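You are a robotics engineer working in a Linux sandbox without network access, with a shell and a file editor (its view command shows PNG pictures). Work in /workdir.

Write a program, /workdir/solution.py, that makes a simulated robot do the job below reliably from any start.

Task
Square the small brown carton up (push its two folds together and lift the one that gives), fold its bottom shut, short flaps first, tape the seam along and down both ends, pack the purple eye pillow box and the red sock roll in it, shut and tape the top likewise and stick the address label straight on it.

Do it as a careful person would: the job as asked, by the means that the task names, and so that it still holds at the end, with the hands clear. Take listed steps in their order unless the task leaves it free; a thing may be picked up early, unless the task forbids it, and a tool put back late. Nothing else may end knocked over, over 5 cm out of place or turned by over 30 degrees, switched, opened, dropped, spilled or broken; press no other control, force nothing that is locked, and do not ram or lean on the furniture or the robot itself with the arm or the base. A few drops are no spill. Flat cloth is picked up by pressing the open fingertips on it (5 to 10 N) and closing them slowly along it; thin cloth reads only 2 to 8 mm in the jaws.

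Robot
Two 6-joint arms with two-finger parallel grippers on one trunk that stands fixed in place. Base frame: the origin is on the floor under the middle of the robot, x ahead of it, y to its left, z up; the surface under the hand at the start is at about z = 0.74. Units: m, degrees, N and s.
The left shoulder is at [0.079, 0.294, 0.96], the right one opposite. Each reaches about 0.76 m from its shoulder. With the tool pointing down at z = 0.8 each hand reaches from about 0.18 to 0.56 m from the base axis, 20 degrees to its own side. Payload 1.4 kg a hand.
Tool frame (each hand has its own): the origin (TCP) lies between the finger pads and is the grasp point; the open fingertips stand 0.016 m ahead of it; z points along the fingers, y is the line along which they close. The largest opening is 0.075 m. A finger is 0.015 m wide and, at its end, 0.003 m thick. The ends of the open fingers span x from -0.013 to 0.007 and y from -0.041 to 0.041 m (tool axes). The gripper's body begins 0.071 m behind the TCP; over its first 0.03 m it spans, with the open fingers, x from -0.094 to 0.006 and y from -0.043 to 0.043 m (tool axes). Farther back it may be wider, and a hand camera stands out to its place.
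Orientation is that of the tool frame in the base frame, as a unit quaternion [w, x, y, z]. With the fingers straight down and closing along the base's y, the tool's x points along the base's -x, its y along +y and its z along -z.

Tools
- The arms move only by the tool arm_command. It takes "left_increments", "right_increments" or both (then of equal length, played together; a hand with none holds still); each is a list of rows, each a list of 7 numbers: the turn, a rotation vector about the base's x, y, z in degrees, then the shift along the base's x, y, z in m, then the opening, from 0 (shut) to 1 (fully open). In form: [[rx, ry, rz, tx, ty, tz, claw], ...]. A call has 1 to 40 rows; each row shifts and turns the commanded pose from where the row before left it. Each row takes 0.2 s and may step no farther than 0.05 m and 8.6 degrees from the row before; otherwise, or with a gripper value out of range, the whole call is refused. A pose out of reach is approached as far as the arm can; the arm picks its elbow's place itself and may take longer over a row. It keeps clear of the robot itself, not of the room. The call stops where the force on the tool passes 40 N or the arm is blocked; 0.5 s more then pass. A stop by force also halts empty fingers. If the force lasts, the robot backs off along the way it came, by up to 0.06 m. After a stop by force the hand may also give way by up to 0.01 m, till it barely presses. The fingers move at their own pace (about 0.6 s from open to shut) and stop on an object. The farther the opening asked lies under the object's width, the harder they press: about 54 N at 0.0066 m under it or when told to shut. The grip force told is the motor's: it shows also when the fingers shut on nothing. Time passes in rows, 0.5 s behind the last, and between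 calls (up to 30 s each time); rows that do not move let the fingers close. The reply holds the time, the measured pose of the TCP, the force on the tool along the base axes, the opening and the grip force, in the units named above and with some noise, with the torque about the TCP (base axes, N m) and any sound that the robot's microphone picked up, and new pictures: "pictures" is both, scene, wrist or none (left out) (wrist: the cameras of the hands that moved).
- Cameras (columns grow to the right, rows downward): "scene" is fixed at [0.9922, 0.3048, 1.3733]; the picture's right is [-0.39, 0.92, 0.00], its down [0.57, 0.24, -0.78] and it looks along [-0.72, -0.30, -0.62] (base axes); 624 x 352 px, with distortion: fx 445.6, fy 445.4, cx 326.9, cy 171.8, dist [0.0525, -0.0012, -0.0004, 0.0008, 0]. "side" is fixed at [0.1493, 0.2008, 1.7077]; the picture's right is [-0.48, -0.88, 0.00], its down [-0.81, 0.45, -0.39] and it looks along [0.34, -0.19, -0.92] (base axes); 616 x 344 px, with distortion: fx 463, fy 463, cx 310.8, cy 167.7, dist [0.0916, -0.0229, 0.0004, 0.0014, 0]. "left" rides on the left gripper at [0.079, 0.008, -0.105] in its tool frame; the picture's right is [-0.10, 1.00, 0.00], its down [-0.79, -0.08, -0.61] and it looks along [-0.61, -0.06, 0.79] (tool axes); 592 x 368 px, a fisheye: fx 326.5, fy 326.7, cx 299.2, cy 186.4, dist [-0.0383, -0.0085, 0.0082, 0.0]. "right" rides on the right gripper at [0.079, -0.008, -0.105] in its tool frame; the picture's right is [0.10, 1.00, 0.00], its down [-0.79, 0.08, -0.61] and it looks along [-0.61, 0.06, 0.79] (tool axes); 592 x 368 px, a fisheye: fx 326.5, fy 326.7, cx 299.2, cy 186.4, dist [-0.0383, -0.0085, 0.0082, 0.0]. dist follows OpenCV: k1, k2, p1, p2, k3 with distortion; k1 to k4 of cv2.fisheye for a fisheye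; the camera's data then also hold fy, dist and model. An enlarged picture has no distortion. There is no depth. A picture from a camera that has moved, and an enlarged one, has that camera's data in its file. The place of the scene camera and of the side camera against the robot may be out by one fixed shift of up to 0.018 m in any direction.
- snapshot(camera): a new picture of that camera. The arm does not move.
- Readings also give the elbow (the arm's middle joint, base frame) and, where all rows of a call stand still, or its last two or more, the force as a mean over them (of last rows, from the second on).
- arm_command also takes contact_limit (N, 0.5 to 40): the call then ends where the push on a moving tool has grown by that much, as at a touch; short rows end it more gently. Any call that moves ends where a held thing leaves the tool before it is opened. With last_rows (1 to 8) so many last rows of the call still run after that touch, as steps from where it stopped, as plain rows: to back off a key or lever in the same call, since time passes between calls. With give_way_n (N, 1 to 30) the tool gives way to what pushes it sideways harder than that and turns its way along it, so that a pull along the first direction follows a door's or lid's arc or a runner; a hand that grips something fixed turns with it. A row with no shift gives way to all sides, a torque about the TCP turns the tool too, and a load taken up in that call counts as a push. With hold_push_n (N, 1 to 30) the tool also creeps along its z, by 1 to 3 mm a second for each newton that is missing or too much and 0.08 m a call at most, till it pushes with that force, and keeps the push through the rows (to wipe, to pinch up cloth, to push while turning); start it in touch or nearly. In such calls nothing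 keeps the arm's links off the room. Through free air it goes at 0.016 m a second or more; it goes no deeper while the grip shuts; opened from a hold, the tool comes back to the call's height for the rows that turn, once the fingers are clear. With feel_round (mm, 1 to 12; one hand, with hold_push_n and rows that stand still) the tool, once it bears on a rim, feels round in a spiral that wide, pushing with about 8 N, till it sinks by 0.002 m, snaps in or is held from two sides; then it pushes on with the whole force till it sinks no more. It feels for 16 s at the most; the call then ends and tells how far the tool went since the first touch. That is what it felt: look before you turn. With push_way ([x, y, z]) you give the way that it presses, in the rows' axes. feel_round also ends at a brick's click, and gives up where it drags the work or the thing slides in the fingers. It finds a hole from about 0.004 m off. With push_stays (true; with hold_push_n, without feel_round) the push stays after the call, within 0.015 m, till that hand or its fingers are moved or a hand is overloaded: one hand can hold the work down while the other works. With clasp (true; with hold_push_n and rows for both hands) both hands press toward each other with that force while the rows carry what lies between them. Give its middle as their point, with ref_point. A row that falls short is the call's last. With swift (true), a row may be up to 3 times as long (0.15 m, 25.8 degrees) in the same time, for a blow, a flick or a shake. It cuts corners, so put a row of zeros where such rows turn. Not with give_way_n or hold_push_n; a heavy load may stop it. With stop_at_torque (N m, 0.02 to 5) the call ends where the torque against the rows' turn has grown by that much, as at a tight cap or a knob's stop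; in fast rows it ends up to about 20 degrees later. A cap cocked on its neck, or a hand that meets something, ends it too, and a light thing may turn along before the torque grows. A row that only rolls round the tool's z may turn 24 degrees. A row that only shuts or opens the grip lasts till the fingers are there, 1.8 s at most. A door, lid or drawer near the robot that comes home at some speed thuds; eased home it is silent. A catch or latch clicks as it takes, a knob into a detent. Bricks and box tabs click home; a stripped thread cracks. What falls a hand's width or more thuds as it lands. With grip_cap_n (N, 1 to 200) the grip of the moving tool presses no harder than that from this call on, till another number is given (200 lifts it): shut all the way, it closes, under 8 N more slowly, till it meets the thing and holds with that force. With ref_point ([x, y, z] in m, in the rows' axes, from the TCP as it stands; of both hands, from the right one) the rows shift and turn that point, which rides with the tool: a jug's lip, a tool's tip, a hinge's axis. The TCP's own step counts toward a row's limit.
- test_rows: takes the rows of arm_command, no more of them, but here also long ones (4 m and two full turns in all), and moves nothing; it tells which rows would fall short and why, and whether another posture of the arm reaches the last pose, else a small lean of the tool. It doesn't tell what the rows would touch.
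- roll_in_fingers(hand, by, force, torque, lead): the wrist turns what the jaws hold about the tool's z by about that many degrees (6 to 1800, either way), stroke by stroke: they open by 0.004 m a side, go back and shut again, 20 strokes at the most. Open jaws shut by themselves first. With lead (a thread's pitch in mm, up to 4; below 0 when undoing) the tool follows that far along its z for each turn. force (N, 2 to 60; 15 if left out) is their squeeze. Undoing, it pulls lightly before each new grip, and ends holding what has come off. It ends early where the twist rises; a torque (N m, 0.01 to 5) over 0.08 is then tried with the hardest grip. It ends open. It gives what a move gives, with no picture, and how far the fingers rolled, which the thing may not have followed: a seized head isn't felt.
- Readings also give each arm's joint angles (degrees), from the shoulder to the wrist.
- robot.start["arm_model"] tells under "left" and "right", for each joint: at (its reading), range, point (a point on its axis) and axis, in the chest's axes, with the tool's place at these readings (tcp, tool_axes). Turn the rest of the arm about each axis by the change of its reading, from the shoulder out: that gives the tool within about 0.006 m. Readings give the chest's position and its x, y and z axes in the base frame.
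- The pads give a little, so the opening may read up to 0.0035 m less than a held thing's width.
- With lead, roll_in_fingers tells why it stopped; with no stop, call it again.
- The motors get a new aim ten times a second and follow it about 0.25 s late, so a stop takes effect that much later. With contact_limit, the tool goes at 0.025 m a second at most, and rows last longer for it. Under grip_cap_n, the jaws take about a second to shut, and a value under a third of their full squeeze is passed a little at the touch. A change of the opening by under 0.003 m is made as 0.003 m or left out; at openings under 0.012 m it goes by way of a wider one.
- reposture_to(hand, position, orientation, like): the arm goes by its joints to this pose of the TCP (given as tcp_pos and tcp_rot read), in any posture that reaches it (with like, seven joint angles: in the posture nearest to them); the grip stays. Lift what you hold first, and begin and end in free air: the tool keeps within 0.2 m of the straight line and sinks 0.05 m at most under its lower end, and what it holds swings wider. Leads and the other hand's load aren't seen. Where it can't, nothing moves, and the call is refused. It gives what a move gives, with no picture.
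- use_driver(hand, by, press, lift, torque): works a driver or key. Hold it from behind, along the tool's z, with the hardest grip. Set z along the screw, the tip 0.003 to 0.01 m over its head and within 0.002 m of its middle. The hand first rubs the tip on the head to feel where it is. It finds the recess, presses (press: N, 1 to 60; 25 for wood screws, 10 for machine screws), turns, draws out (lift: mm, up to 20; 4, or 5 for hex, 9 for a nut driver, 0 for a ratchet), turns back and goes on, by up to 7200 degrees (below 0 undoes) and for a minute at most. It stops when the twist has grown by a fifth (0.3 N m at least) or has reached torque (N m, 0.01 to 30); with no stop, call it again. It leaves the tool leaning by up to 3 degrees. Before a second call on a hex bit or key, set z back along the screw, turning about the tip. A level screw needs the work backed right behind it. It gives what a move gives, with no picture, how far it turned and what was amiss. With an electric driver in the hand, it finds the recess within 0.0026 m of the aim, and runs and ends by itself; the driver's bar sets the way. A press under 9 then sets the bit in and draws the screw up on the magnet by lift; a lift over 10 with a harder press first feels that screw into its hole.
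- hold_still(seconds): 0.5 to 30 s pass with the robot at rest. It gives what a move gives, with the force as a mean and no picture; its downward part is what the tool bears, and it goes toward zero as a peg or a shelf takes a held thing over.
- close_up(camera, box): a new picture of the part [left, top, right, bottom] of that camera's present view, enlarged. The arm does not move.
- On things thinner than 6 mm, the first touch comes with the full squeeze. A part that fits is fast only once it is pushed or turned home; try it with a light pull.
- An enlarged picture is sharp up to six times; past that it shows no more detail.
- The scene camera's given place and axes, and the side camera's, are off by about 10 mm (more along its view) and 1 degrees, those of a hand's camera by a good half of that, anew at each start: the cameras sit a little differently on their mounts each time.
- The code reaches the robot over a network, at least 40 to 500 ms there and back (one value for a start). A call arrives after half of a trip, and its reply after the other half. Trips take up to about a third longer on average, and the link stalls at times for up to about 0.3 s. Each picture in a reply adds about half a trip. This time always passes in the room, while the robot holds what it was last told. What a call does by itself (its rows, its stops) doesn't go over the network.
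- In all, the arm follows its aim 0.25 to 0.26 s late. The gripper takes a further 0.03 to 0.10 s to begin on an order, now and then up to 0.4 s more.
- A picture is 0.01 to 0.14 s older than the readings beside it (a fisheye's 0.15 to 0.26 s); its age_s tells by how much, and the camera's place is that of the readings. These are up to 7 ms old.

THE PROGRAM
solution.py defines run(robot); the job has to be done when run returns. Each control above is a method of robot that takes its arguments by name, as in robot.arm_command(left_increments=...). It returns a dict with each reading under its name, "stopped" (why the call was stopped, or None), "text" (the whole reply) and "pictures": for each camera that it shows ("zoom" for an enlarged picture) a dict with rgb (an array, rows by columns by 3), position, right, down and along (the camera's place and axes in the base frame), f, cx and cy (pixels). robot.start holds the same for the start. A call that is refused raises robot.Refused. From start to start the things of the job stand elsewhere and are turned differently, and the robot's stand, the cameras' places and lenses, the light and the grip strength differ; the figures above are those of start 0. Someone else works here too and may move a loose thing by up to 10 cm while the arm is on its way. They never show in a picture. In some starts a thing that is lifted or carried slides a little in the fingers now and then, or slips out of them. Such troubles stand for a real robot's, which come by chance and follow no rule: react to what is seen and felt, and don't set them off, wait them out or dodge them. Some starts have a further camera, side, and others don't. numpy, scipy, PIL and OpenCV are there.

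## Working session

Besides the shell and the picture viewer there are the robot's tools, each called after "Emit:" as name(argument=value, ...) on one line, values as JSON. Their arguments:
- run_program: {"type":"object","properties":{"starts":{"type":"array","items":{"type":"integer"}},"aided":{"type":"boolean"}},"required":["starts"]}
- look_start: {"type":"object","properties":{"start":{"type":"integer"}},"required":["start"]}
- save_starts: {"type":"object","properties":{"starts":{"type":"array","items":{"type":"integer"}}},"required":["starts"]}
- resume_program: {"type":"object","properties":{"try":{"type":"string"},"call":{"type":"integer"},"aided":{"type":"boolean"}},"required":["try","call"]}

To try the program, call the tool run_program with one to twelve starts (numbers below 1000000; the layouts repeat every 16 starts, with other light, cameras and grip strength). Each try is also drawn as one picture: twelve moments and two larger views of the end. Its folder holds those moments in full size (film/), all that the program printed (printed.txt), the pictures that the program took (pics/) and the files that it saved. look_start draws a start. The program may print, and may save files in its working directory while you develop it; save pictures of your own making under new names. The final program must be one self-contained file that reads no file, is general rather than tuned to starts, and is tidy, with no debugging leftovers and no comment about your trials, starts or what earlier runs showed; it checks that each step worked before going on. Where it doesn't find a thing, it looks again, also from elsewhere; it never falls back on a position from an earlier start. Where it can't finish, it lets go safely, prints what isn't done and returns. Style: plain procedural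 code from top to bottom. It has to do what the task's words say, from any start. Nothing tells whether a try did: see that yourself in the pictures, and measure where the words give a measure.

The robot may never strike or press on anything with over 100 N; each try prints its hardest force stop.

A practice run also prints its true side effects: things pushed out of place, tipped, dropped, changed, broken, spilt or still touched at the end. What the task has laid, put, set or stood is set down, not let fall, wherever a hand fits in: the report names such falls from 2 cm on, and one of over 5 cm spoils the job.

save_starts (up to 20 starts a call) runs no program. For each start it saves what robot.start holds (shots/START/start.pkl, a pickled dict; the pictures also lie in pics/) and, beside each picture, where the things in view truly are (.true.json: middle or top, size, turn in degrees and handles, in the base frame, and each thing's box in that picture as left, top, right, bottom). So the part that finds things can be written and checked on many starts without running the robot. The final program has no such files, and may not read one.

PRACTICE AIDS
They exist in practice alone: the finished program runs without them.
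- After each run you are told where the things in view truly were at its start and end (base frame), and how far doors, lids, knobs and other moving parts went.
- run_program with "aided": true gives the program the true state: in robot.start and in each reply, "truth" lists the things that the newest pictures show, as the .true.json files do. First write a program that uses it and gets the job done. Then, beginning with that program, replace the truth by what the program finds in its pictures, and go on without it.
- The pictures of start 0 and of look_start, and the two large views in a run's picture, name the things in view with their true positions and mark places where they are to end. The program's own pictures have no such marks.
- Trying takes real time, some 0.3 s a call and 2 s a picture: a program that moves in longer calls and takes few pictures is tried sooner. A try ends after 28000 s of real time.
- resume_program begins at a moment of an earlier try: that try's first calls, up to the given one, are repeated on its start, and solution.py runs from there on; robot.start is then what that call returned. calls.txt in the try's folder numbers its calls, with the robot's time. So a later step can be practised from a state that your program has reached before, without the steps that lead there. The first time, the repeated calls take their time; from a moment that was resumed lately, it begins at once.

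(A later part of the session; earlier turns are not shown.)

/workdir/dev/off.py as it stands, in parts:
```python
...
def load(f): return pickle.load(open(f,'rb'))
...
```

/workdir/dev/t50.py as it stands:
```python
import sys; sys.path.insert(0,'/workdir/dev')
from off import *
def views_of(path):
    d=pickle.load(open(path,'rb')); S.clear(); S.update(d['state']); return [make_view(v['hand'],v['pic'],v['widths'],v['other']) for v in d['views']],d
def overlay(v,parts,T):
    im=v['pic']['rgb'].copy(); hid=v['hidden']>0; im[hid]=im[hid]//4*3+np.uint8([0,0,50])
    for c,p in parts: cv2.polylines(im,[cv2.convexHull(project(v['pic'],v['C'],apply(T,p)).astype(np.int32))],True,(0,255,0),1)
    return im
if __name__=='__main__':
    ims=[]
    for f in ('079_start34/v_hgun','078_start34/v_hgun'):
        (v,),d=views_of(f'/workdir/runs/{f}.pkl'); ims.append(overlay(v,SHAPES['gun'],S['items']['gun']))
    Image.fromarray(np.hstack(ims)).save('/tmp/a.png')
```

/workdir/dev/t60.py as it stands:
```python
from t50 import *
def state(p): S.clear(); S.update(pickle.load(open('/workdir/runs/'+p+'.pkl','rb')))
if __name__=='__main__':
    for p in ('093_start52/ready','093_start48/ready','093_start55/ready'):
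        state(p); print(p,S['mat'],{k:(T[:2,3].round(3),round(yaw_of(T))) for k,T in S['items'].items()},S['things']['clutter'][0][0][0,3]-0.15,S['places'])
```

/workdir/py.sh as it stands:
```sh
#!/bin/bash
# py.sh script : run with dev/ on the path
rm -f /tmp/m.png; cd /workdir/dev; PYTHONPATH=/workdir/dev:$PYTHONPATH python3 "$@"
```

```bash
cd /workdir; sed -n 150,349p dev/f_carton.py; grep -v "shift [0-9]" runs/115_start108/log.txt | cut -c1-200 | sed -n 1,70p
```

```text
            for way, B, worth in ways:
                if start + worth > best[0] and joints(hand, B @ K)[1] > 6:
                    poses = [T @ K for T in way]
                    rating = min(start, ease(hand, hook[2:] + poses + [backed(B @ K, 0.06)], ("carton", "arm"))) + worth
                    best = max(best, (rating, hand, hook, poses, B, (slant, roll, side, pitch)), key=lambda b: b[0])
    S["things"], S["claw"] = things, claws
    return best


def lay_ready(ends):
    """Slides the lying carton to where a hand can best stand it up."""
    A, foot, rated = S["carton"]["T"], footing(), []
    for place in itertools.product(S["places"]["packing"][0] + vec(-0.02, 0.015), (-0.02, 0.03), (0, 15)):
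        note_carton(on_table(*place) @ inv(foot) @ A)
        rated.append((plan_stand_up(ends)[0], place))
    note_carton(A)
    print("lay ready", max(rated))  # dev
    bring(*max(rated)[1], near=0.02, straight=5)


def stand_up(x, y, yaw, loose):
    """Stands the lying carton up by its upper flap, with that end on top, at about this place."""
    ends = [((yaw, x, y), 0), ((yaw + 2, x, y + 0.025), -0.15)]
    for _ in range(3):
        plan = plan_stand_up(ends)
        if plan[0] < -0.1:
            lay_ready(ends)
            plan = plan_stand_up(ends)
        A, (rating, hand, hook, poses, B, how) = S["carton"]["T"], plan
        print("stand up", round(rating, 2), hand, how, B is not None and B[:3, 3])  # dev
        if rating < -0.3:
            raise Trouble("no hand can stand the carton up")
        travel(OTHER[hand], rest_pose(OTHER[hand]))
        travel(hand, hook[0], 1.0, exact=True)
        move({hand: hook[1]}, step=0.01)
        move({hand: hook[2:]}, step=0.01)
        move({hand: poses[0]}, {hand: 0.0}, step=0.01, wait=2)
        move({hand: poses[1:]}, step=0.012, wait=1)
        move({}, {hand: 0.6}, wait=2)
        move({hand: backed(poses[-1], 0.07)})
        note_carton(B)
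        if see_carton(B, A, shifted(turn_about(A, heading(B) - heading(A)), (B - A)[:3, 3] * (1, 1, 0)), loose=loose) == 0:
            return
    raise Trouble("the carton does not stand up")


def carton_room(T):
    """How far the carton, at this pose, keeps from the other things."""
    points = np.vstack([box_corners(slab) for slab in carton_slabs(T, 90, S["carton"]["flaps"])])
    return room(np.c_[points, np.zeros(len(points))], [s for name, thing in S["things"].items() if name != "carton" for s in thing])


def resting(R, x, y):
    """The carton's pose on the table at x, y, turned so."""
    corners = np.vstack([box_corners(slab) for slab in carton_slabs(pose(R, (0, 0, 0)), 90, S["carton"]["flaps"])])
    return pose(R, (x, y, TABLE - corners[:, 2].min()))


def middle():
    return np.mean([slab[0][:3, 3] for slab in S["things"]["carton"][:4]], 0)


def on_table(x, y, yaw):
    return pose(turn(EZ, yaw), (x, y, TABLE))


def footing():
    """The level frame under the middle of the carton, with y along its length."""
    return on_table(*middle()[:2], heading(S["carton"]["T"]))


def places_between(A, B):
    return [between(A, B, t) for t in np.linspace(0, 1, math.ceil(max(gap(A, B)[0] / 0.025, gap(A, B)[1] / 8, 1)) + 1)]


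def slide_way(hand, places, flat):
    """A fingertip's poses as the carton goes through these places, with one clear of it before and after; the hand may turn meanwhile."""
    s = SIGN[hand]

    def finger(place, how, off=0.0):
        lean, forward, roll = how
        z = vec(forward, -s * lean, -1)
        if flat:
            return place @ at_tip(turn(z, roll) @ aim(z, -EX), (0, s * 0.11, 0.011 + off), vec(0, 0, 0.016))
        spot = (0, s * (LENGTH / 2 + BOARD + off), middle()[2] - TABLE + HEIGHT / 2 - 0.03)
        return place @ at_tip(turn(z, roll) @ aim(z, -s * EY), spot, vec(0.006 * math.cos(math.radians(roll)) - 0.001, 0, 0.015))

    def rate(poses):
        return min(ease(hand, poses), 0.7)

    hows = itertools.product((0, 0.2) if flat else (0.25, 0.45, 0.7, 1.0, 1.4), (-0.3, 0, 0.3, 0.6), range(-180, 180, 20))
    hows = np.array([how for how in hows if flat or abs(how[2]) <= 60 or shell_room(finger(places[0], how), 0, S["things"]["carton"]) > 0.001])
    first, last = (np.array([rate([finger(P, how, off) for off in (0, 0.018)]) for how in hows]) for P in (places[0], places[-1]))
    change = (hows - hows[:, None] + 180) % 360 - 180
    worth = hows[:, 0] / 20 - np.abs(hows[:, 1:]) @ (1 / 20, 1 / 1500)
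    worth = worth[:, None] + worth - np.abs(change) @ (0.3, 0.2, 1 / 300)
    best = (-0.3, None)
    for k in np.argsort(-(np.minimum.outer(first, last) + worth), axis=None)[:25]:
        i, j = divmod(k, len(hows))
        way = [finger(P, hows[i] + t * change[i, j]) for P, t in zip(places, np.linspace(0, 1, len(places)))]
        way = [finger(places[0], hows[i], 0.018)] + way + [finger(places[-1], hows[j], 0.018)]
        rating = rate(way[::2] + way[-1:])
        best = max(best, (rating + (worth[i, j] + 0.2) * (rating > -0.3), way, rating, hows[i], hows[j]), key=lambda b: b[0])
    print("  slide", hand, *[np.round(b, 2) for b in best[2:]])  # dev
    return best[1]


def slide(x, y, yaw):
    """Slides the carton to this place: if it is flat with the fingertips on it, else with a clasp on its short walls.

    It goes the last part of the way along its length, which lines it up between the fingers.
    """
    flat, taped, A, B = S["carton"]["skew"] < 25, S["carton"]["flaps"][0] > 89, footing(), on_table(x, y, yaw)
    corner = shifted(B, math.copysign(0.03 * (not flat), (A - B)[:3, 3] @ B[:3, 1]) * B[:3, 1])
    places = places_between(A, corner) + places_between(corner, B)[1:]
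    claws, S["claw"] = S["claw"], dict(left=0.0, right=0.0)
    ways, S["claw"] = {hand: slide_way(hand, places, flat) for hand in SIGN}, claws
    if None in ways.values():
        raise Trouble("the hands cannot slide the carton")
    for hand, way in ways.items():
        travel(hand, raised(hand, way[0], 0.04), 0.0)
    move({hand: way[0] for hand, way in ways.items()})
    settle({hand: way[0] for hand, way in ways.items()})
    move({hand: way[1] for hand, way in ways.items()}, step=0.008)
    for k, T in enumerate(places + places[-1:]):
        for hand, s in SIGN.items():
            push(hand, -(7.5 if taped else 4.5) * (EZ if flat else s * T[:3, 1]))
        mend(SIGN, 0.7 * (k > 0))
        move({hand: way[min(k, len(places) - 1) + 1] for hand, way in ways.items()}, step=0.01)
    for hand in SIGN:
        push(hand)
    move({hand: way[-2:] for hand, way in ways.items()}, step=0.008)
    move({hand: raised(hand, way[-1], 0.04) for hand, way in ways.items()})
    note_carton(places[-1] @ inv(places[0]) @ S["carton"]["T"])


def bring(x, y, yaw, near=0.012, straight=2.5, suits=lambda: False):
    """Slides the carton till it is seen at this place, or at one that suits as well."""
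    for _ in range(3):
        far, turned = gap(footing(), on_table(x, y, yaw))
        if far < near and turned < straight or suits():
            return
        before = S["carton"]["T"]
        slide(x, y, yaw)
        see_carton(S["carton"]["T"], before, loose=S["carton"]["skew"] > 25 and S["carton"]["flaps"][0] < 89)


def plan_roll(A, back):
    """The carton's poses as it rolls over its far edge and slides back, and both hands' poses on its short walls."""
    ahead, across = turn(EZ, heading(A)) @ EX, turn(EZ, heading(A)) @ EY
    tilts = np.linspace(0.01, 90, 10)
    way = [shifted(tilted(A, a), -ahead * back * np.interp(a, (0, 40, 70, 90), (0, 0.65, 0.65, 1))) for a in tilts]
    worst, plan = min(carton_room(T) for T in way[3:]) / 0.02, {}
    for hand, s in SIGN.items():
        spot = apply(inv(A), A[:3, 3] + s * across * (LENGTH / 2 + BOARD) - 0.05 * ahead + (HEIGHT / 2 - 0.025) * EZ)
        options = []
        for lean, dip, roll in itertools.product((8, 12, 16, 20, 24), (0, 20, 40, 60), range(-120, 1, 20)):
            side = turn(across, dip) @ ahead
            z = side * math.sin(math.radians(lean)) - s * across * math.cos(math.radians(lean))
            poses = [at_tip(turn(s * -z, a - 45 + roll) @ aim(z, -side), apply(T, spot), vec(0, 0, 0.016)) for a, T in zip(tilts, way)]
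            clear = [shifted(T, 0.025 * s * across) for T in (poses[0], poses[-1])]
            rating = ease(hand, [clear[0], *poses[::3], clear[1]], ("carton", "arm"))
            options.append((min(rating, 0.3 + rating / 10) - lean / 60 + 0.3 - abs(roll) / 1500, [clear[0], *poses, clear[1]]))
        rating, plan[hand] = max(options, key=lambda o: o[0])
        worst = min(worst, rating)
    return worst, way, plan


def roll_over():
    """Clasps the standing carton by its short walls and lays it down away from the robot."""
    S["claw"].update(left=0.0, right=0.0)
    rating, way, plan = max((plan_roll(S["carton"]["T"], back) for back in (0.16, 0.14, 0.18)), key=lambda p: p[0])
    print("roll", round(rating, 2), way[-1][:3, 3])  # dev
    if rating < -0.3:
        raise Trouble("the hands cannot roll the carton over")
    across = turn(EZ, heading(way[0])) @ EY
    for hand, poses in plan.items():
        travel(hand, poses[0], 0.0)
    settle({hand: poses[0] for hand, poses in plan.items()})
    move({hand: poses[1] for hand, poses in plan.items()}, step=0.006)
    for hand, s in SIGN.items():
        push(hand, -6 * s * across)
    move({hand: poses[1] for hand, poses in plan.items()}, wait=2)
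    for k in range(2, len(way) + 1):
        move({hand: shifted(poses[k], 0.005 * EZ * (k < len(way))) for hand, poses in plan.items()}, step=0.012)
    for hand in SIGN:
        push(hand)
    move({hand: poses[-2:] for hand, poses in plan.items()}, step=0.008)
    note_carton(way[-1])
    if see_carton(way[-1], way[0]):
        raise Trouble("the carton has not rolled over")


def turn_over():
    """Turns the carton from standing on its open flaps to standing on its taped bottom."""
    if S["carton"]["T"][2, 2] < -0.5:
        bring(*S["places"]["rolling"], near=0.02, straight=5)
        roll_over()
    if S["carton"]["T"][2, 2] < 0.5:
        stand_up(*S["places"]["packing"], loose=False)
place [ 0.51   0.051 20.335] gauge [ 0.009 -0.004] -0.3 mat [0.504 0.084]
bench 0.4 [ 0.479 -0.05  20.   ] False
== ready t 82 real 165 call 42
  spot gun 0.64 (array([ 0.485, -0.47 ]), 48)
gun [ 0.504 -0.301] 2 0.63/0.90 off [-7 -3  0] 0.8 tilt 0
gun [ 0.502 -0.298] 1 0.68/0.91 off [-9  0  0] 0.0 tilt 0
gun [ 0.501 -0.298] 2 0.67/0.90 off [-10  -1   0] 1.1 tilt 0
took gun 1.03 0.0218 [0. 0. 0.]
  spot sock 0.64 (array([ 0.36, -0.32]), -90)
sock [ 0.382 -0.164] -28 0.46/1.00 off [2 2 0] -2.2 tilt 0
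took sock 1.03 0.0526 [-0.8 -0.   0. ]
== clear t 144 real 84 call 92
1 see t 152 mid [0.506 0.057 0.746] hd 20.6 sk 2.0 sh 0.54 [0 0 0 0] | off [-4  6  0] 0.2 sk 2 [0 0 0 0]
  slide left 0.7 [0.2 0.  0. ] [0.2 0.  0. ]
  slide right 0.7 [0.2 0.3 0. ] [0.2 0.3 0. ]
2 see t 177 mid [ 0.483 -0.05   0.746] hd 15.5 sk 2.0 sh 0.83 [0 0 0 0] | off [-1  1  0] 0.4 sk 2 [0 0 0 0]
  slide left 0.7 [0.2 0.  0. ] [0.2 0.  0. ]
  slide right 0.7 [0.2 0.3 0. ] [0.2 0.3 0. ]
3 see t 197 mid [ 0.48  -0.047  0.746] hd 19.8 sk 2.0 sh 0.87 [0 0 0 0] | off [-1  4  0] 0.1 sk 2 [0 0 0 0]
104 sk 106 lift 0 lf [138 743] L [ 93 165] R [-7 -3] [[-1, -2], [-2, 3]]
4 see t 248 mid [ 0.467 -0.004  0.805] hd 19.0 sk 55.2 sh 0.83 [0 0 0 0] | off [ 2  1 -1] 0.2 sk 56 [0 0 0 0]
138.0 sk 135 lift 0 lf [156 743] L [ 86 163] R [-11  -7] [[-1, -2], [-3, 6]]
5 see t 293 mid [0.446 0.053 0.818] hd 17.6 sk 92.5 sh 0.88 [0 0 0 0] | off [0 1 0] 0.1 sk 92 [0 0 0 0]
stand up 0.68 left (-30, 1, -0.035, 26) [ 0.425  -0.1     0.8668]
6 see t 321 mid [ 0.405 -0.074  0.867] hd 41.9 sk 83.7 sh 0.77 [0 0 0 0] | off [-1  4  0] 0.8 sk 84 [0 0 0 0]
== stood t 321 real 210 call 194
7 see t 327 mid [ 0.403 -0.074  0.867] hd 43.8 sk 82.5 sh 0.63 [0 3 0 0] | off [-3  4  0] 1.1 sk 84 [0 0 0 0]
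  slide left 0.7 [ 1.4  0.  80. ] [ 1.4  0.  80. ]
  slide right 0.7 [0.45 0.6  0.  ] [0.45 0.6  0.  ]
8 see t 357 mid [ 0.427 -0.127  0.867] hd 75.4 sk 68.0 sh 0.69 [0 3 0 0] | off [2 2 0] 0.0 sk 67 [0 0 0 0]
  slide left 0.7 [   1.4    0.  -100. ] [   1.4    0.  -100. ]
  slide right
RETRY t 357 call 217 the hands cannot slide the carton ['shut_end', 'bring', 'slide']
== trouble1 217
9 see t 374 mid [ 0.421 -0.141  0.867] hd 76.1 sk 70.7 sh 0.49 [ 9  0 -3  6] | off [ -4 -12   0] 0.8 sk 67 [0 0 0 0]
10 see t 380 mid [ 0.422 -0.138  0.867] hd 76.0 sk 74.0 sh 0.58 [ 9  0 -3  3] | off [-3 -8  0] 0.6 sk 67 [0 0 0 0]
  slide left 0.7 [   1.4    0.  -100. ] [   1.4    0.  -100. ]
  slide right
RETRY t 380 call 232 the hands cannot slide the carton ['shut_end', 'bring', 'slide']
== trouble2 232
11 see t 397 mid [ 0.424 -0.129  0.867] hd 74.5 sk 69.2 sh 0.57 [3 0 0 3] | off [-2  1  0] 0.9 sk 67 [0 0 0 0]
  slide left 0.7 [   1.4    0.  -100. ] [   1.4    0.  -100. ]
  slide right
RETRY t 397 call 240 the hands cannot slide the carton ['shut_end', 'bring', 'slide']
== trouble3 240
12 see t 415 mid [ 0.424 -0.137  0.867] hd 77.1 sk 70.7 sh 0.45 [ 9  0 -3  3] | off [-1 -7  0] 1.7 sk 67 [0 0 0 0]
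13 see t 418 mid [ 0.426 -0.139  0.867] hd 75.9 sk 74.2 sh 0.64 [ 9 -3 -3  6] | off [  1 -10   0] 0.6 sk 67 [0 0 0 0]
  slide left 0.7 [   1.4    0.  -100. ] [   1.4    0.  -100. ]
  slide right
RETRY t 418 call 254 the hands cannot slide the carton ['shut_end', 'bring', 'slide']
== trouble4 254
Not done, as the hands cannot slide the carton: folding the bottom shut, taping the bottom, turning the carton over, packing the box, packing the sock roll, folding the top shut, taping the top, stick
gun [ 0.49  -0.466] 49 0.66/1.00 off [-6  8  0] 1.4 tilt 0
home free -1.55
  slide left 0.7 [   1.4   -0.3 -120. ] [   1.4   -0.3 -120. ]
  slide right
RETRY t 429 call 260 the hands cannot slide the carton ['slide']
== trouble5 260
```

```bash
cd /workdir; cat > /tmp/o7.py <<'E'
from t60 import *
import sys
ims=[]
for k in sys.argv[2:]:
    d=pickle.load(open(f'/workdir/runs/{sys.argv[1]}/v_{k}.pkl','rb')); ims.append(np.hstack([v['pic']['rgb'] for v in d['views']]))
Image.fromarray(np.vstack(ims)).save('/tmp/m.png')
E
cp /tmp/o7.py dev/t80.py; ./py.sh t80.py 115_start108 c07 c08; for s in 96 97 98 99 100 101 102 103 109 110 111; do echo "## $s"; awk '/== stood/{f=1} /== shut1/{f=0} f' runs/115_start$s/log.txt | grep -E "see|slide" | cut -c1-110; done
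```

```text
## 96
6 see t 293 mid [ 0.421 -0.094  0.867] hd 43.8 sk 84.7 sh 0.73 [0 0 0 0] | off [0 2 0] 0.5 sk 86 [0 0 1 0]
7 see t 343 mid [ 0.416 -0.092  0.867] hd 45.4 sk 88.6 sh 0.67 [ 0 93  0 96] | off [-3  4  0] 1.7 sk 87 [ 0 97
8 see t 398 mid [ 0.425 -0.091  0.867] hd 43.8 sk 88.8 sh 0.65 [54 90 48 90] | off [-2 -1  0] 0.4 sk 88 [53 89
## 97
6 see t 386 mid [ 0.415 -0.091  0.867] hd 44.5 sk 81.8 sh 0.73 [ 0 -3  0  3] | off [-5  0  0] 0.4 sk 83 [0 0 1
7 see t 435 mid [ 0.416 -0.09   0.867] hd 48.6 sk 87.1 sh 0.53 [ 0 99  0 99] | off [-2  1  0] 1.1 sk 87 [  0 1
8 see t 490 mid [ 0.424 -0.084  0.867] hd 47.4 sk 87.4 sh 0.78 [54 90 48 90] | off [-2 -1  0] 0.2 sk 87 [53 92
## 98
6 see t 310 mid [ 0.424 -0.128  0.867] hd 42.3 sk 86.9 sh 0.76 [0 0 0 0] | off [-1 -1  0] 0.8 sk 87 [0 0 1 0]
7 see t 355 mid [ 0.426 -0.126  0.867] hd 45.5 sk 86.7 sh 0.51 [ 0 93  0 96] | off [0 0 0] 0.8 sk 87 [ 0 95  1
8 see t 403 mid [ 0.429 -0.124  0.867] hd 43.6 sk 88.6 sh 0.58 [51 90 45 90] | off [-3 -3  0] 0.8 sk 87 [53 90
## 99
7 see t 387 mid [ 0.418 -0.12   0.867] hd 43.2 sk 85.7 sh 0.61 [0 3 0 0] | off [1 0 0] 0.9 sk 88 [0 0 0 0]
8 see t 435 mid [ 0.416 -0.119  0.867] hd 44.6 sk 87.4 sh 0.69 [ 0 93  0 93] | off [2 0 0] 0.7 sk 87 [-1 96 -2
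9 see t 489 mid [ 0.424 -0.113  0.867] hd 43.2 sk 87.1 sh 0.79 [54 90 51 90] | off [ 1 -2  0] 0.4 sk 87 [53 90
## 100
6 see t 299 mid [ 0.427 -0.093  0.867] hd 44.4 sk 85.5 sh 0.74 [-3 -3  0  6] | off [ 4 -1  0] 0.1 sk 87 [0 0 0
7 see t 350 mid [ 0.425 -0.092  0.867] hd 46.0 sk 89.0 sh 0.57 [-3 93  0 96] | off [-2  3  0] 0.1 sk 87 [ 0 96
8 see t 408 mid [ 0.431 -0.086  0.867] hd 45.0 sk 89.4 sh 0.77 [54 90 48 90] | off [-2  2  0] 0.4 sk 87 [53 89
## 101
6 see t 369 mid [ 0.475 -0.133  0.867] hd 43.2 sk 85.5 sh 0.71 [ 0 -3  0  0] | off [3 0 0] 0.3 sk 87 [0 0 0 0]
7 see t 415 mid [ 0.468 -0.132  0.867] hd 44.3 sk 84.6 sh 0.53 [ 0 93  0 96] | off [-3  1  0] 0.2 sk 87 [ 0 98
8 see t 463 mid [ 0.471 -0.127  0.867] hd 43.1 sk 89.3 sh 0.62 [48 90 48 90] | off [-3  0  0] 0.4 sk 88 [53 89
## 102
6 see t 294 mid [ 0.436 -0.128  0.867] hd 41.3 sk 81.3 sh 0.57 [-3 -3  0  9] | off [ 9 -4  0] 1.2 sk 87 [0 0 0
7 see t 336 mid [ 0.428 -0.129  0.867] hd 44.2 sk 85.9 sh 0.55 [-3 93  0 96] | off [-4  2  0] 1.1 sk 87 [-1 98
8 see t 384 mid [ 0.434 -0.129  0.867] hd 43.6 sk 86.7 sh 0.50 [54 90 48 90] | off [-2 -1  0] 0.1 sk 87 [53 93
9 see t 387 mid [ 0.436 -0.129  0.867] hd 44.0 sk 85.4 sh 0.81 [54 90 48 90] | off [ 0 -1  0] 0.5 sk 87 [53 93
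## 103
7 see t 374 mid [ 0.464 -0.129  0.867] hd 43.5 sk 85.8 sh 0.66 [ 3 -3  0  0] | off [ 0 -4  0] 1.2 sk 88 [0 0 0
8 see t 428 mid [ 0.46  -0.128  0.867] hd 44.1 sk 87.7 sh 0.60 [ 3 93  0 96] | off [-5 -2  0] 0.1 sk 87 [-1 98
9 see t 479 mid [ 0.467 -0.124  0.867] hd 43.3 sk 87.3 sh 0.65 [54 90 48 90] | off [-3 -2  0] 0.8 sk 87 [53 91
## 109
5 see t 300 mid [ 0.417 -0.119  0.867] hd 41.4 sk 80.0 sh 0.59 [3 3 0 0] | off [-4  1  0] 0.5 sk 83 [1 0 1 0]
6 see t 342 mid [ 0.413 -0.117  0.867] hd 43.4 sk 85.1 sh 0.65 [ 3 96  0 99] | off [-5  0  0] 2.0 sk 87 [ -1 1
7 see t 388 mid [ 0.418 -0.112  0.867] hd 40.2 sk 84.1 sh 0.71 [54 90 48 90] | off [-4  0  0] 1.1 sk 87 [53 91
## 110
6 see t 314 mid [ 0.428 -0.133  0.867] hd 42.9 sk 87.9 sh 0.80 [0 0 0 0] | off [ 1 -1  0] 0.4 sk 87 [0 0 1 0]
7 see t 361 mid [ 0.423 -0.13   0.867] hd 40.2 sk 91.0 sh 0.67 [ 0 84  0 90] | off [-2  0  0] 1.0 sk 90 [-1 89
8 see t 408 mid [ 0.436 -0.122  0.867] hd 41.7 sk 87.9 sh 0.78 [51 90 48 90] | off [-1 -1  0] 0.5 sk 88 [53 89
## 111
6 see t 329 mid [ 0.403 -0.11   0.867] hd 42.1 sk 84.2 sh 0.86 [0 0 3 0] | off [-3  0  0] 0.3 sk 85 [0 0 0 0]
7 see t 374 mid [ 0.403 -0.11   0.867] hd 45.6 sk 85.9 sh 0.82 [ 0 96  3 99] | off [-1  0  0] 0.9 sk 87 [ 0 97
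8 see t 426 mid [ 0.406 -0.107  0.867] hd 44.9 sk 87.9 sh 0.74 [54 90 48 90] | off [-2 -1  0] 0.4 sk 87 [53 90
```

View /tmp/m.png

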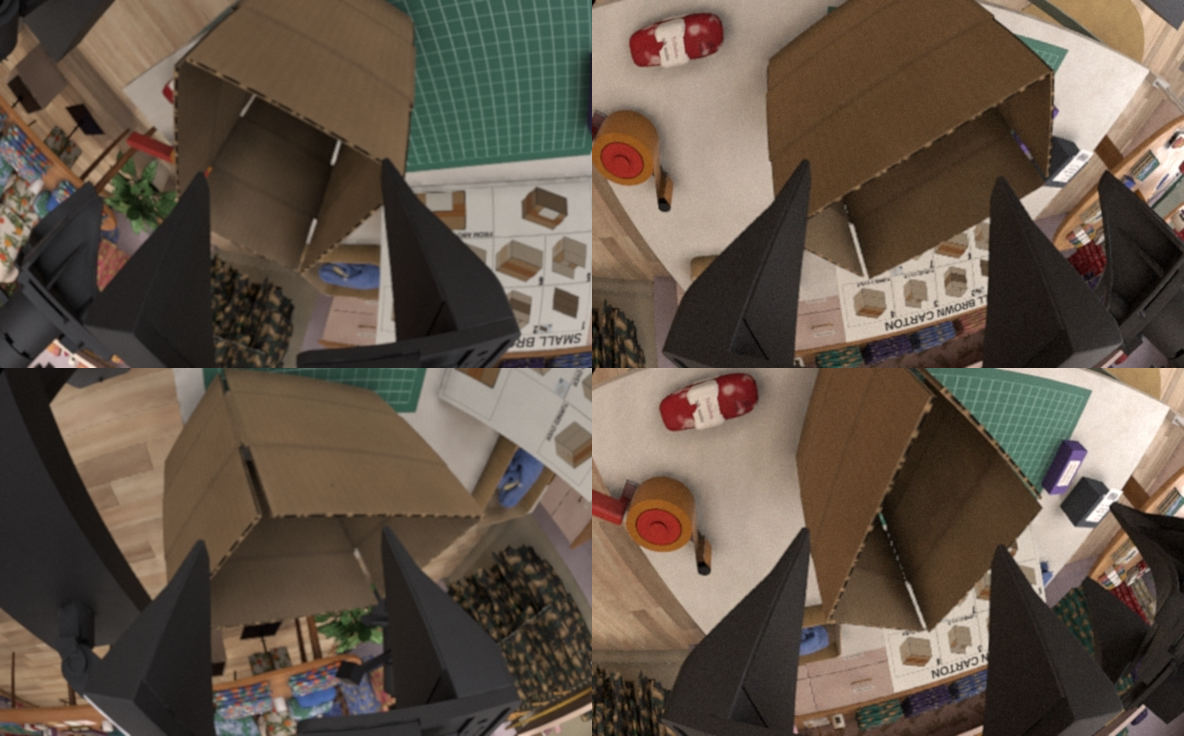

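```bash
cd /workdir; cat dev/g_flaps.py; sed -n 1,149p dev/f_carton.py
```

```text
# ---------------------------------------------------------------- folding flaps

def upper_end():
    return int(S["carton"]["T"][2, 2] > 0)


def crease(k):
    """The frame of an upper flap's crease: x along it, y into the carton, z up."""
    F = carton_slabs(S["carton"]["T"], S["carton"]["skew"], np.zeros(8))[4 + k][0]
    inward = F[:3, 1] * np.sign((S["carton"]["T"][:3, 3] - F[:3, 3]) @ F[:3, 1])
    return pose(np.column_stack([np.cross(inward, F[:3, 2]), inward, F[:3, 2]]), apply(F, (0, 0, -FLAP / 2)))


def on_flap(angle, out, along, over):
    """A point over a flap's outer face, in its crease's frame."""
    return turn(EX, -angle) @ vec(along, -BOARD / 2 - over, out)


def flap_pair(short):
    """The upper short or long flaps, by the hand that each is nearer to."""
    pair = sorted((4 * upper_end() + int(short) + n for n in (0, 2)), key=lambda k: crease(k)[1, 3])
    return dict(right=pair[0], left=pair[1])


def scene_with(ks, angle):
    flaps = np.array(S["carton"]["flaps"], float)
    flaps[list(ks)] = angle
    return carton_slabs(S["carton"]["T"], S["carton"]["skew"], flaps)


def shell_room(T, claw, slabs):
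    """How far the hand, but for its fingers' ends, keeps from the slabs."""
    shell = hand_balls(0.075 * claw)
    shell = shell[shell[:, 2] < -0.015]
    return room(np.c_[apply(T, shell[:, :3]), shell[:, 3]], slabs)


def best_pair(options, stages):
    """Of each hand's (rating, way), the two ways that are best together and keep the arms apart at these stages."""
    found = {hand: sorted(o, key=lambda f: -f[0])[:40] for hand, o in options.items()}
    balls = {hand: [[arm_at(hand, way(s)[0]) for s in stages] for _, way in found[hand]] for hand in SIGN}
    best = (-0.3, None)
    for (i, (a, left)), (j, (b, right)) in itertools.product(enumerate(found["left"]), enumerate(found["right"])):
        if min(a, b) + 0.1 * (a + b) > best[0]:
            between_arms = min(apart(p, q) for p, q in zip(balls["left"][i], balls["right"][j]))
            best = max(best, (min(a, b, between_arms / 0.025) + 0.1 * (a + b), dict(left=left, right=right)), key=lambda o: o[0])
    print("  rated", round(best[0], 2))  # dev
    if best[1] is None:
        raise Trouble("the hands cannot reach the flaps")
    return best[1]


def short_ways(hand, k, last):
    """Ways for the open hand to fold a short flap with one finger and then squeeze it towards its wall."""
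    C, ways, angles = crease(k), [], (0, 45, 90, max(last, 120))
    others = [slab for n, slab in enumerate(S["things"]["carton"]) if n in (0, 2) or n >= 4 and n % 2 == 0]
    for roll, along, lean, first, final in itertools.product((1, -1), np.arange(-0.045, 0.046, 0.015), range(-30, 31, 10), (-15, 0, 20, 40), (0, 12)):
        def way(angle, over=0.0, how=(roll, along, lean, first, final)):
            roll, along, lean, first, final = how
            p = on_flap(angle, 0.05, along, over + 0.002)
            R = turn(EX, np.interp(angle, (0, 110), (first, final))) @ turn(EY, lean) @ aim(-EZ, roll * EX)
            width = min(0.075, p[1] + 0.003 + over + max(0, 130 - angle) * 0.0008)
            return C @ at_tip(R, p, (0, -roll * (width / 2 + 0.0015), 0.014)), width / 0.075
        if min(joints(hand, way(*stage)[0])[1] for stage in ((0, 0.022), (angles[-1], 0), (60, 0.02))) > 5:
            free = min(shell_room(*way(a), others) for a in angles[2:])
            if free > -0.004:
                rating = min(ease(hand, [way(a)[0] for a in angles], ("carton", "arm")), (free + 0.005) / 0.01)
                ways.append((rating - abs(first) / 300 - abs(lean) / 300 - final / 60, way))
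    return ways


def long_ways(hand, k, pair, along):
    """Ways for the fingers to fold a long flap, touching it at this place along the seam.

    They are shut, but for the right hand's at the bottom: it folds with one finger, and the other ends behind the wall.
    """
    C, ways, angles = crease(k), [], (0, 30, 60, 90)
    along *= C[:3, 0] @ seam()[:3, 0]
    scenes = [scene_with(pair.values(), a) for a in angles]
    astride = hand == "right" and not upper_end()
    radii = (0.055, 0.052, 0.044) if upper_end() else (0.058, 0.058, 0.056) if astride else (0.055, 0.05, 0.04)
    for roll, lean, first in itertools.product(range(0, 360, 180 if astride else 30), range(-45, 46, 15), (10, 25, 40, 55)):
        def way(angle, over=0.0, claw=float(astride), how=(roll, lean, first)):
            roll, lean, first = how
            last = (25 if astride else 12, np.clip(lean, -18, 18)) if upper_end() or astride else (first - np.clip(first - 20, 0, 20), lean)
            R = turn(EX, np.interp(angle, (0, 90), (first, last[0]))) @ turn(EY, np.interp(angle, (30, 90), (lean, last[1])))
            finger = TIP - 0.0375 * claw * math.cos(math.radians(roll)) * EY
            return C @ at_tip(R @ turn(EZ, roll) @ aim(-EZ, EX), on_flap(angle, np.interp(angle, (0, 50, 90), radii), along, over + 0.004), finger), claw
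        if min(joints(hand, way(*stage)[0])[1] for stage in ((0, 0.02), (90, 0), (40, 0.02))) > 6:
            free = min(shell_room(*way(a), scene) for a, scene in zip(angles, scenes))
            if free > 0.001:
                ways.append((min(ease(hand, [way(a)[0] for a in angles], ("carton", "arm")), free / 0.012) - abs(lean) / 200, way))
    return ways


def hold_way(folding):
    """A way for the right hand to come down astride its long flap, one finger on a short flap and one behind the wall."""
    F, best = seam(), (-0.3, None)
    left = np.vstack([arm_at("left", folding(a)[0]) for a in (0, 45, 90)])
    for roll, lean, ahead in itertools.product((1, -1), (2, 6, 10, 14), (5, 0, -5)):
        def way(rise, slack=0.0, how=(roll, lean, ahead)):
            R = turn(EX, -how[1]) @ aim(-EZ, how[0] * EX) @ turn(EY, -how[2])
            inner = vec(-0.055, WIDTH / 2 + BOARD - 0.044 - slack, rise - 0.011)
            return F @ at_tip(R, inner, vec(0, how[0] * (0.0225 + slack), 0.016)), (0.045 + 2 * slack) / 0.075
        rating = min(ease("right", [way(rise)[0] for rise in (0, 0.104)], ("carton", "arm")),
                     apart(left, arm_at("right", way(0)[0])) / 0.025, 0.7)
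        best = max(best, (rating - lean / 100 + (ahead - 5) / 50, way), key=lambda b: b[0])
    print("  rated hold", round(best[0], 2))  # dev
    if best[1] is None:
        raise Trouble("the right hand cannot hold the carton")
    return best[1]


def follow(ways, stages, gain=0.9, **options):
    """Leads the hands through stages of their ways, with the aims running ahead by what the soft joints trail."""
    for stage in stages:
        aims = {h: way(*np.atleast_1d(stage)) for h, way in ways.items()}
        mend(ways, gain)
        move({h: a[0] for h, a in aims.items()}, {h: a[1] for h, a in aims.items()}, step=0.008, **options)


def come_to(ways, *stage):
    for hand, way in ways.items():
        travel(hand, *way(*stage))
    settle({hand: way(*stage)[0] for hand, way in ways.items()})


def fold_short(last):
    """Folds the short flaps, each as far as last tells for its hand."""
    pair = flap_pair(True)
    S["claw"].update(left=1.0, right=1.0)
    ways = best_pair({h: short_ways(h, k, last[h]) for h, k in pair.items()}, (45, 90, 120))
    ways = {h: lambda angle, over=0.0, way=way, h=h: way(min(angle, last[h]), over) for h, way in ways.items()}
    come_to(ways, 0, 0.022)
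    most = max(last.values())
    follow(ways, np.linspace(0, most, round(most / 9)))
    follow(ways, [most], wait=15)
    relax(ways)
    for angle in (130, 105, 80):
        move({h: way(angle, 0.004)[0] for h, way in ways.items()}, {h: way(angle, 0.004)[1] for h, way in ways.items()})
    move({h: way(60, 0.02)[0] for h, way in ways.items()})
    S["carton"]["flaps"][list(pair.values())] = 90
    note_carton()
    see_carton(loose=not upper_end(), free=list(pair.values()))


def inner_finger(hand):
    """The end of the finger that is nearer to the seam, in the tool's frame."""
    return min((TIP + s * 0.0375 * S["claw"][hand] * EY for s in (1, -1)), key=lambda p: abs(apply(inv(seam()) @ tool(hand), p)[1]))


def turn_flap(hand, way, staying=None):
    """Turns a long flap down with a force that grows with the lag; a staying hand, with its own push, takes it up sideways."""
    C, force, wanted = crease(flap_pair(False)[hand]), 1.0, 12.0
    own = staying and S["push"][staying][1]
    if staying:
        anchor(staying)
    for _ in range(20):
        _, inward, up = apply(inv(C) @ tool(hand), inner_finger(hand))
        angle = max(0.0, math.degrees(math.atan2(inward, up)) + 6)
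        if angle > 80 or angle > 65 and force == 14:
            return
        force, wanted = np.clip(force + 0.14 * (wanted - angle), 1, 14), np.clip(angle + 12, wanted, 90)
        push(hand, force * C[:3, :3] @ turn(EX, -angle - 3) @ EY, inner_finger(hand))
        if staying:
            push(staying, own - S["push"][hand][1] * (1.1, 1.1, 0), inner_finger(staying))
        move({h: S["goal"][h] for h in [staying] if h} | {hand: way(wanted)[0]}, step=0.008)
        trace_fold((round(angle), round(wanted), round(float(force), 1)), SIGN if staying else [hand])  # dev
        mend(SIGN if staying else [hand], 0.5)
    raise Trouble("a long flap jams")


def fold_long():
    """Folds the long flaps in turn, while the other hand keeps the light carton from sliding.

    At the bottom the left hand stands against its own flap for the first one, nearer to the crease. On top, where the
    contents keep a short flap from resting level, the right hand holds that down. The first flap is pressed for the second.
    """
    pair, flaps = flap_pair(False), S["carton"]["flaps"]
    fresh = max(flaps[list(pair.values())]) < 25
    first = "right" if not upper_end() else "left" if fresh else max(pair, key=lambda h: flaps[pair[h]])
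    second = OTHER[first]
    S["claw"].update(left=0.0, right=float(not upper_end()))
    ways = best_pair({h: long_ways(h, k, pair, -0.045 * upper_end()) for h, k in pair.items()}, (45, 90))
    holding = {"right": hold_way(ways["left"])} if upper_end() and first == "left" else None

    def press(hands, on_top, on_flaps, wait=0):
        """Presses more lightly while the carton stands on its open flaps, which would buckle."""
        for h in hands:
            push(h, -(on_top if upper_end() else on_flaps) * EZ, inner_finger(h))
        move({h: S["goal"][h] for h in hands}, wait=wait)
        trace_fold(("press", on_top), hands)  # dev

    if holding:
        travel("left", rest_pose("left"))
        come_to(holding, 0.104, 0.008)
        follow(holding, [(rise, 0.008) for rise in (0.075, 0.05, 0.03, 0.015, 0.006)] + [(0, 0.004), (0, 0)])
        push("right", -5 * EZ)
        move({"right": S["goal"]["right"]})
        drift = (tip("right") - apply(S["goal"]["right"], TIP)) * (1, 1, 0)
        ways, holding = ({h: lambda *stage, way=way: (shifted(way(*stage)[0], drift), way(*stage)[1]) for h, way in w.items()} for w in (ways, holding))
        S["carton"]["T"] = shifted(S["carton"]["T"], drift)
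        trace_fold(drift.round(3), holding)  # dev
        come_to({first: ways[first]}, 0, 0.02)
        follow({first: ways[first]}, [0])
    else:
        come_to(ways, 0, 0.02)
        move({first: ways[first](0)[0], second: shifted(ways[second](0)[0], -0.012 * EZ)}, step=0.008)
    turn_flap(first, ways[first], second if holding or fresh else None)
    flaps[[*flap_pair(True).values(), pair[first]]] = 90
    note_carton()
    push(second)
    move({first: ways[first](90)[0], second: S["goal"][second]}, step=0.008)
    press([first], 12, 9)
    if holding:
        relax(holding)
        follow(holding, [(0.006, 0.008), (0.055, 0.008), (0.104, 0.008)], 0)
        come_to({second: ways[second]}, 0, 0.02)
    else:
        claw = 0.0 if upper_end() else 0.56
        move({first: ways[first](90, 0, claw)[0], second: ways[second](0, 0.01)[0]}, {first: claw}, step=0.008, wait=2)
    follow({second: ways[second]}, [0])
    press([first], 19, 10.5)
    turn_flap(second, ways[second], first)
    move({second: ways[second](90)[0]}, step=0.008)
    press(SIGN, 14, 11, 8)
    relax(ways)
    move({h: tool(h) for h in SIGN})
    trace_fold("off", SIGN)  # dev
    for stage in ((70, 0.005), (40, 0.02)):
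        move({h: way(*stage)[0] for h, way in ways.items()}, {h: way(*stage)[1] for h, way in ways.items()})
    flaps[[*flap_pair(True).values(), *pair.values()]] = 90, 90, 90 - S["spring"], 90 - S["spring"]
    note_carton()
    see_carton(loose=not upper_end(), free=list(pair.values()))


def shut_end():
    """Folds the upper short flaps far enough for them to rest level, then the long ones over them."""
    short, long = list(flap_pair(True).values()), list(flap_pair(False).values())
    see_carton(loose=not upper_end(), free=long + short)
    bring(*S["places"]["packing" if upper_end() else "bottom"], near=0.035 if upper_end() else 0.055, straight=8)
    last = float(np.clip(92 + 1.32 * S["spring"], 105, 154))
    if max(S["carton"]["flaps"][long]) < 20 and min(S["carton"]["flaps"][short]) < 88:
        fold_short(dict(left=last, right=min(last, 128) if upper_end() else last))
        if min(S["carton"]["flaps"][short]) < 65:
            raise Trouble("the short flaps do not stay down")
    fold_long()
    if min(S["carton"]["flaps"][long]) < 28:
        raise Trouble("the long flaps do not stay over the short ones")


# ---------------------------------------------------------------- handling the carton

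def note_carton(T=None, skew=None, flaps=None):
    carton = S.setdefault("carton", {})
    carton.update({k: v for k, v in dict(T=T, skew=skew, flaps=flaps).items() if v is not None})
    S["things"]["carton"] = carton_slabs(carton["T"], carton["skew"], carton["flaps"])


def tip(hand):
    return apply(tool(hand), TIP)


def wall_way(T, hand, lean):
    """For a hand at its side of the lying carton: its poses with the fingertip on a circle round the lower fold there."""
    s, across, ahead = SIGN[hand], T[:3, 0], T[:3, 2]
    hinge = apply(T, (s * LENGTH / 2, 0, -0.005)) * (1, 1, 0) + (TABLE + 0.002) * EZ
    points = [(0, 0.166, 0.01), (45, 0.138), (90, 0.138), (135, 0.138)] if lean == 1 else [(0, 0.012, 0.01)]
    ways = []
    for forward in (0, 0.15, 0.3, 0.45, 0.6, 0.8):
        def way(angle, radius, rise=0.0, R=aim(-s * across * lean - EZ + ahead * forward, -ahead)):
            return at_tip(R, hinge + radius * (s * across * math.cos(math.radians(angle)) + EZ * math.sin(math.radians(angle))) + rise * EZ)
        ways.append((min(0.7, ease(hand, [way(*p) for p in points], ("carton", "table", "arm", "box", "sock", "gun"))) - forward / 10, way))
    return max(ways, key=lambda w: w[0])


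def bend_walls(most, rest):
    """Pushes the carton's two outer folds together and lifts the one that gives, till the short walls lean over by most.

    One hand stands on the table behind the lower fold; the other has the upper fold between its fingertips.
    """
    T, skew = S["carton"]["T"], S["carton"]["skew"]
    hand, angle = ("right", skew) if skew < 90 else ("left", 180 - skew)
    stop, inward, flat = OTHER[hand], -SIGN[hand] * T[:3, 0], skew < 10
    way = wall_way(T, hand, 1)[1]
    aims = {stop: wall_way(T, stop, 0.7)[1](0, 0.011, 0.01), hand: way(0, 0.164, 0.012) if flat else backed(way(angle, 0.151), 0.022)}
    travel(stop, shifted(aims[stop], 0.08 * EZ + 0.015 * inward), 0.0)
    travel(hand, shifted(aims[hand], 0.05 * EZ - 0.015 * inward), 0.09 if flat else 0.25)
    move(aims)
    settle(aims)
    push(stop, -5 * EZ)
    push(hand, -2 * EZ * flat)
    move({stop: shifted(aims[stop], -0.013 * EZ), hand: shifted(aims[hand], -0.013 * EZ) if flat else way(angle, 0.146)}, step=0.005)
    aims = {h: shifted(A, (tool(h) - A)[2, 3] * EZ) for h, A in aims.items()}

    def squeeze(force, target, step):
        push(stop, -5 * EZ - force * inward)
        push(hand, force * inward)
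        move({stop: aims[stop], hand: target}, step=step, wait=1)

    if flat:
        for far, rise, force in ((0, 0.001, 0), (0.025, 0.001, 0), (0.028, 0.002, 5), (0.03, 0.02, 9), (0.035, 0.045, 12), (0.045, 0.06, 14)):
            squeeze(force, shifted(aims[hand], far * inward + rise * EZ), 0.005)
    else:
        squeeze(3, shifted(way(angle, 0.146), 0.012 * inward), 0.005)
    T = shifted(T, inward * ((tip(stop) - T[:3, 3]) @ inward - LENGTH / 2 - 0.003))
    way = wall_way(T, hand, 1)[1]
    for a in np.linspace(45 if flat else angle + 8, 98, 5):
        squeeze(np.interp(a, (30, 60, 100), (12, 6, 2)), way(a, 0.138), 0.008)
    push(stop)
    push(hand, -2.5 * EZ * (not flat))
    move({stop: [shifted(aims[stop], out * inward + up * EZ) for out, up in ((0.01, 0.04), (0.09, 0.17))], hand: S["goal"][hand]})
    move({hand: [way(a, 0.138) for a in np.linspace(98, most, round((most - 98) / 6) + 2)]}, step=0.01, wait=36)
    folds(most)  # dev
    move({hand: [way(a, 0.14) for a in np.linspace(most, rest, 8)]}, step=0.012)
    push(hand)
    move({hand: [way(rest - a, 0.152, 0.008) for a in (4, 14, 24)]}, step=0.012)
    move({hand: shifted(S["goal"][hand], 0.03 * EZ - 0.04 * inward)})
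    note_carton(T, 70 if flat else 90)


def square_up():
    """Opens the flat carton, and bends its walls on, or back, till they rest square; notes how far the card springs back."""
    most, spring = 104, 42
    for k in range(7):
        onward = S["carton"]["skew"] < 90
        bend_walls(most, most - spring)
        see_carton(loose=True)
        skew = S["carton"]["skew"]
        if skew > 10:
            spring = most - (skew if onward else 180 - skew)
            S["spring"] = max(S.get("spring", 0), spring)
            most = float(np.clip(90 + spring, 100, 138))
        if 87 - k / 2 < skew < 98:
            return
    raise Trouble("the carton does not stay square")


def flap_grip(k, side, slant, roll):
    """The tool's pose, in the carton's frame, with the open flap k between the jaws."""
    z = turn(EY, slant) @ -EZ
    return carton_slabs(np.eye(4), 90, np.zeros(8))[4 + k][0] @ pose(aim(z, roll * np.cross(EY, z)), (side, 0, 0.008))


def heading(R):
    """How far the carton's length is turned from across the robot."""
    return math.degrees(math.atan2(-R[0, 0] * np.sign(R[1, 0]), abs(R[1, 0])))


def carton_corners(T):
    return np.vstack([box_corners(slab) for slab in carton_slabs(T, 90, S["carton"]["flaps"])])


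def tilted(T, degrees):
    """The resting carton tipped over its far edge, or, below 0, over its near one."""
    ahead = turn(EZ, heading(T)) @ EX
    edge = T[:3, 3] * (1, 1, 0) + TABLE * EZ + ahead * np.sign(degrees) * ((carton_corners(T) - T[:3, 3]) @ ahead * np.sign(degrees)).max()
    return pose(np.eye(3), edge) @ pose(turn(np.cross(EZ, ahead), degrees), (0, 0, 0)) @ pose(np.eye(3), -edge) @ T


def through_air(A, B, rise=0.035):
    """The carton's poses from A to B, lifted clear of the table in between."""
    n = max(2, math.ceil(gap(A, B)[1] / 15))
    way = []
    for t in np.linspace(0, 1, n + 1):
        level = between(turn_about(A, -heading(A)), turn_about(B, -heading(B)), t)
        T = turn_about(level, heading(A) + t * (heading(B) - heading(A)))
        way.append(shifted(resting(T[:3, :3], *T[:2, 3]), rise * EZ))
    return [A] + way + [B]


def turn_about(T, yaw):
    return pose(turn(EZ, yaw) @ T[:3, :3], T[:3, 3])


def plan_stand_up(ends):
    """The hand and its poses that best stand the lying carton up by its upper flap, at one of the ends."""
    A, things, claws = S["carton"]["T"], dict(S["things"]), dict(S["claw"])
    k = 4 * int(A[0, 2] < 0) + 2 * int(A[2, 1] > 0)
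    S["things"]["carton"] = [slab for n, slab in enumerate(things["carton"]) if n != 4 + k]
    S["claw"].update(left=1.0, right=1.0)
    square = turn(EY, 90) @ turn_about(A, -heading(A))[:3, :3].round()
    best = (-1, None, None, None, None, None)
    for pitch in (18, 26, 34):
        arc = [tilted(A, a) for a in np.linspace(0.01, pitch, 4)]
        ways = []
        for (yaw, x, y), worth in ends:
            B = resting(turn(EZ, yaw) @ square, x, y)
            way = through_air(arc[-1], B)
            if min(carton_room(T) for T in arc[2:] + way + [B]) > 0.01:
                ways.append((way, B, worth))
        for hand, slant, roll, side in itertools.product(SIGN, range(-60, 61, 15), (1, -1), (-0.035, 0, 0.035)):
            K = flap_grip(k, side, slant, roll)
            held, rim = arc[-1] @ K, apply(K, (0, 0, -0.03 / math.cos(math.radians(slant))))
            up = held[:3, 1] * np.sign(held[2, 1])
            hook = [shifted(held, apply(T, rim) - apply(arc[-1], rim) + up * rise) for T, rise in zip(arc, (0.015, 0.03, 0.03, 0.03))]
            hook = [backed(hook[0], 0.075)] + hook
            start = ease(hand, hook[:2], ("arm",)) - pitch / 300
```

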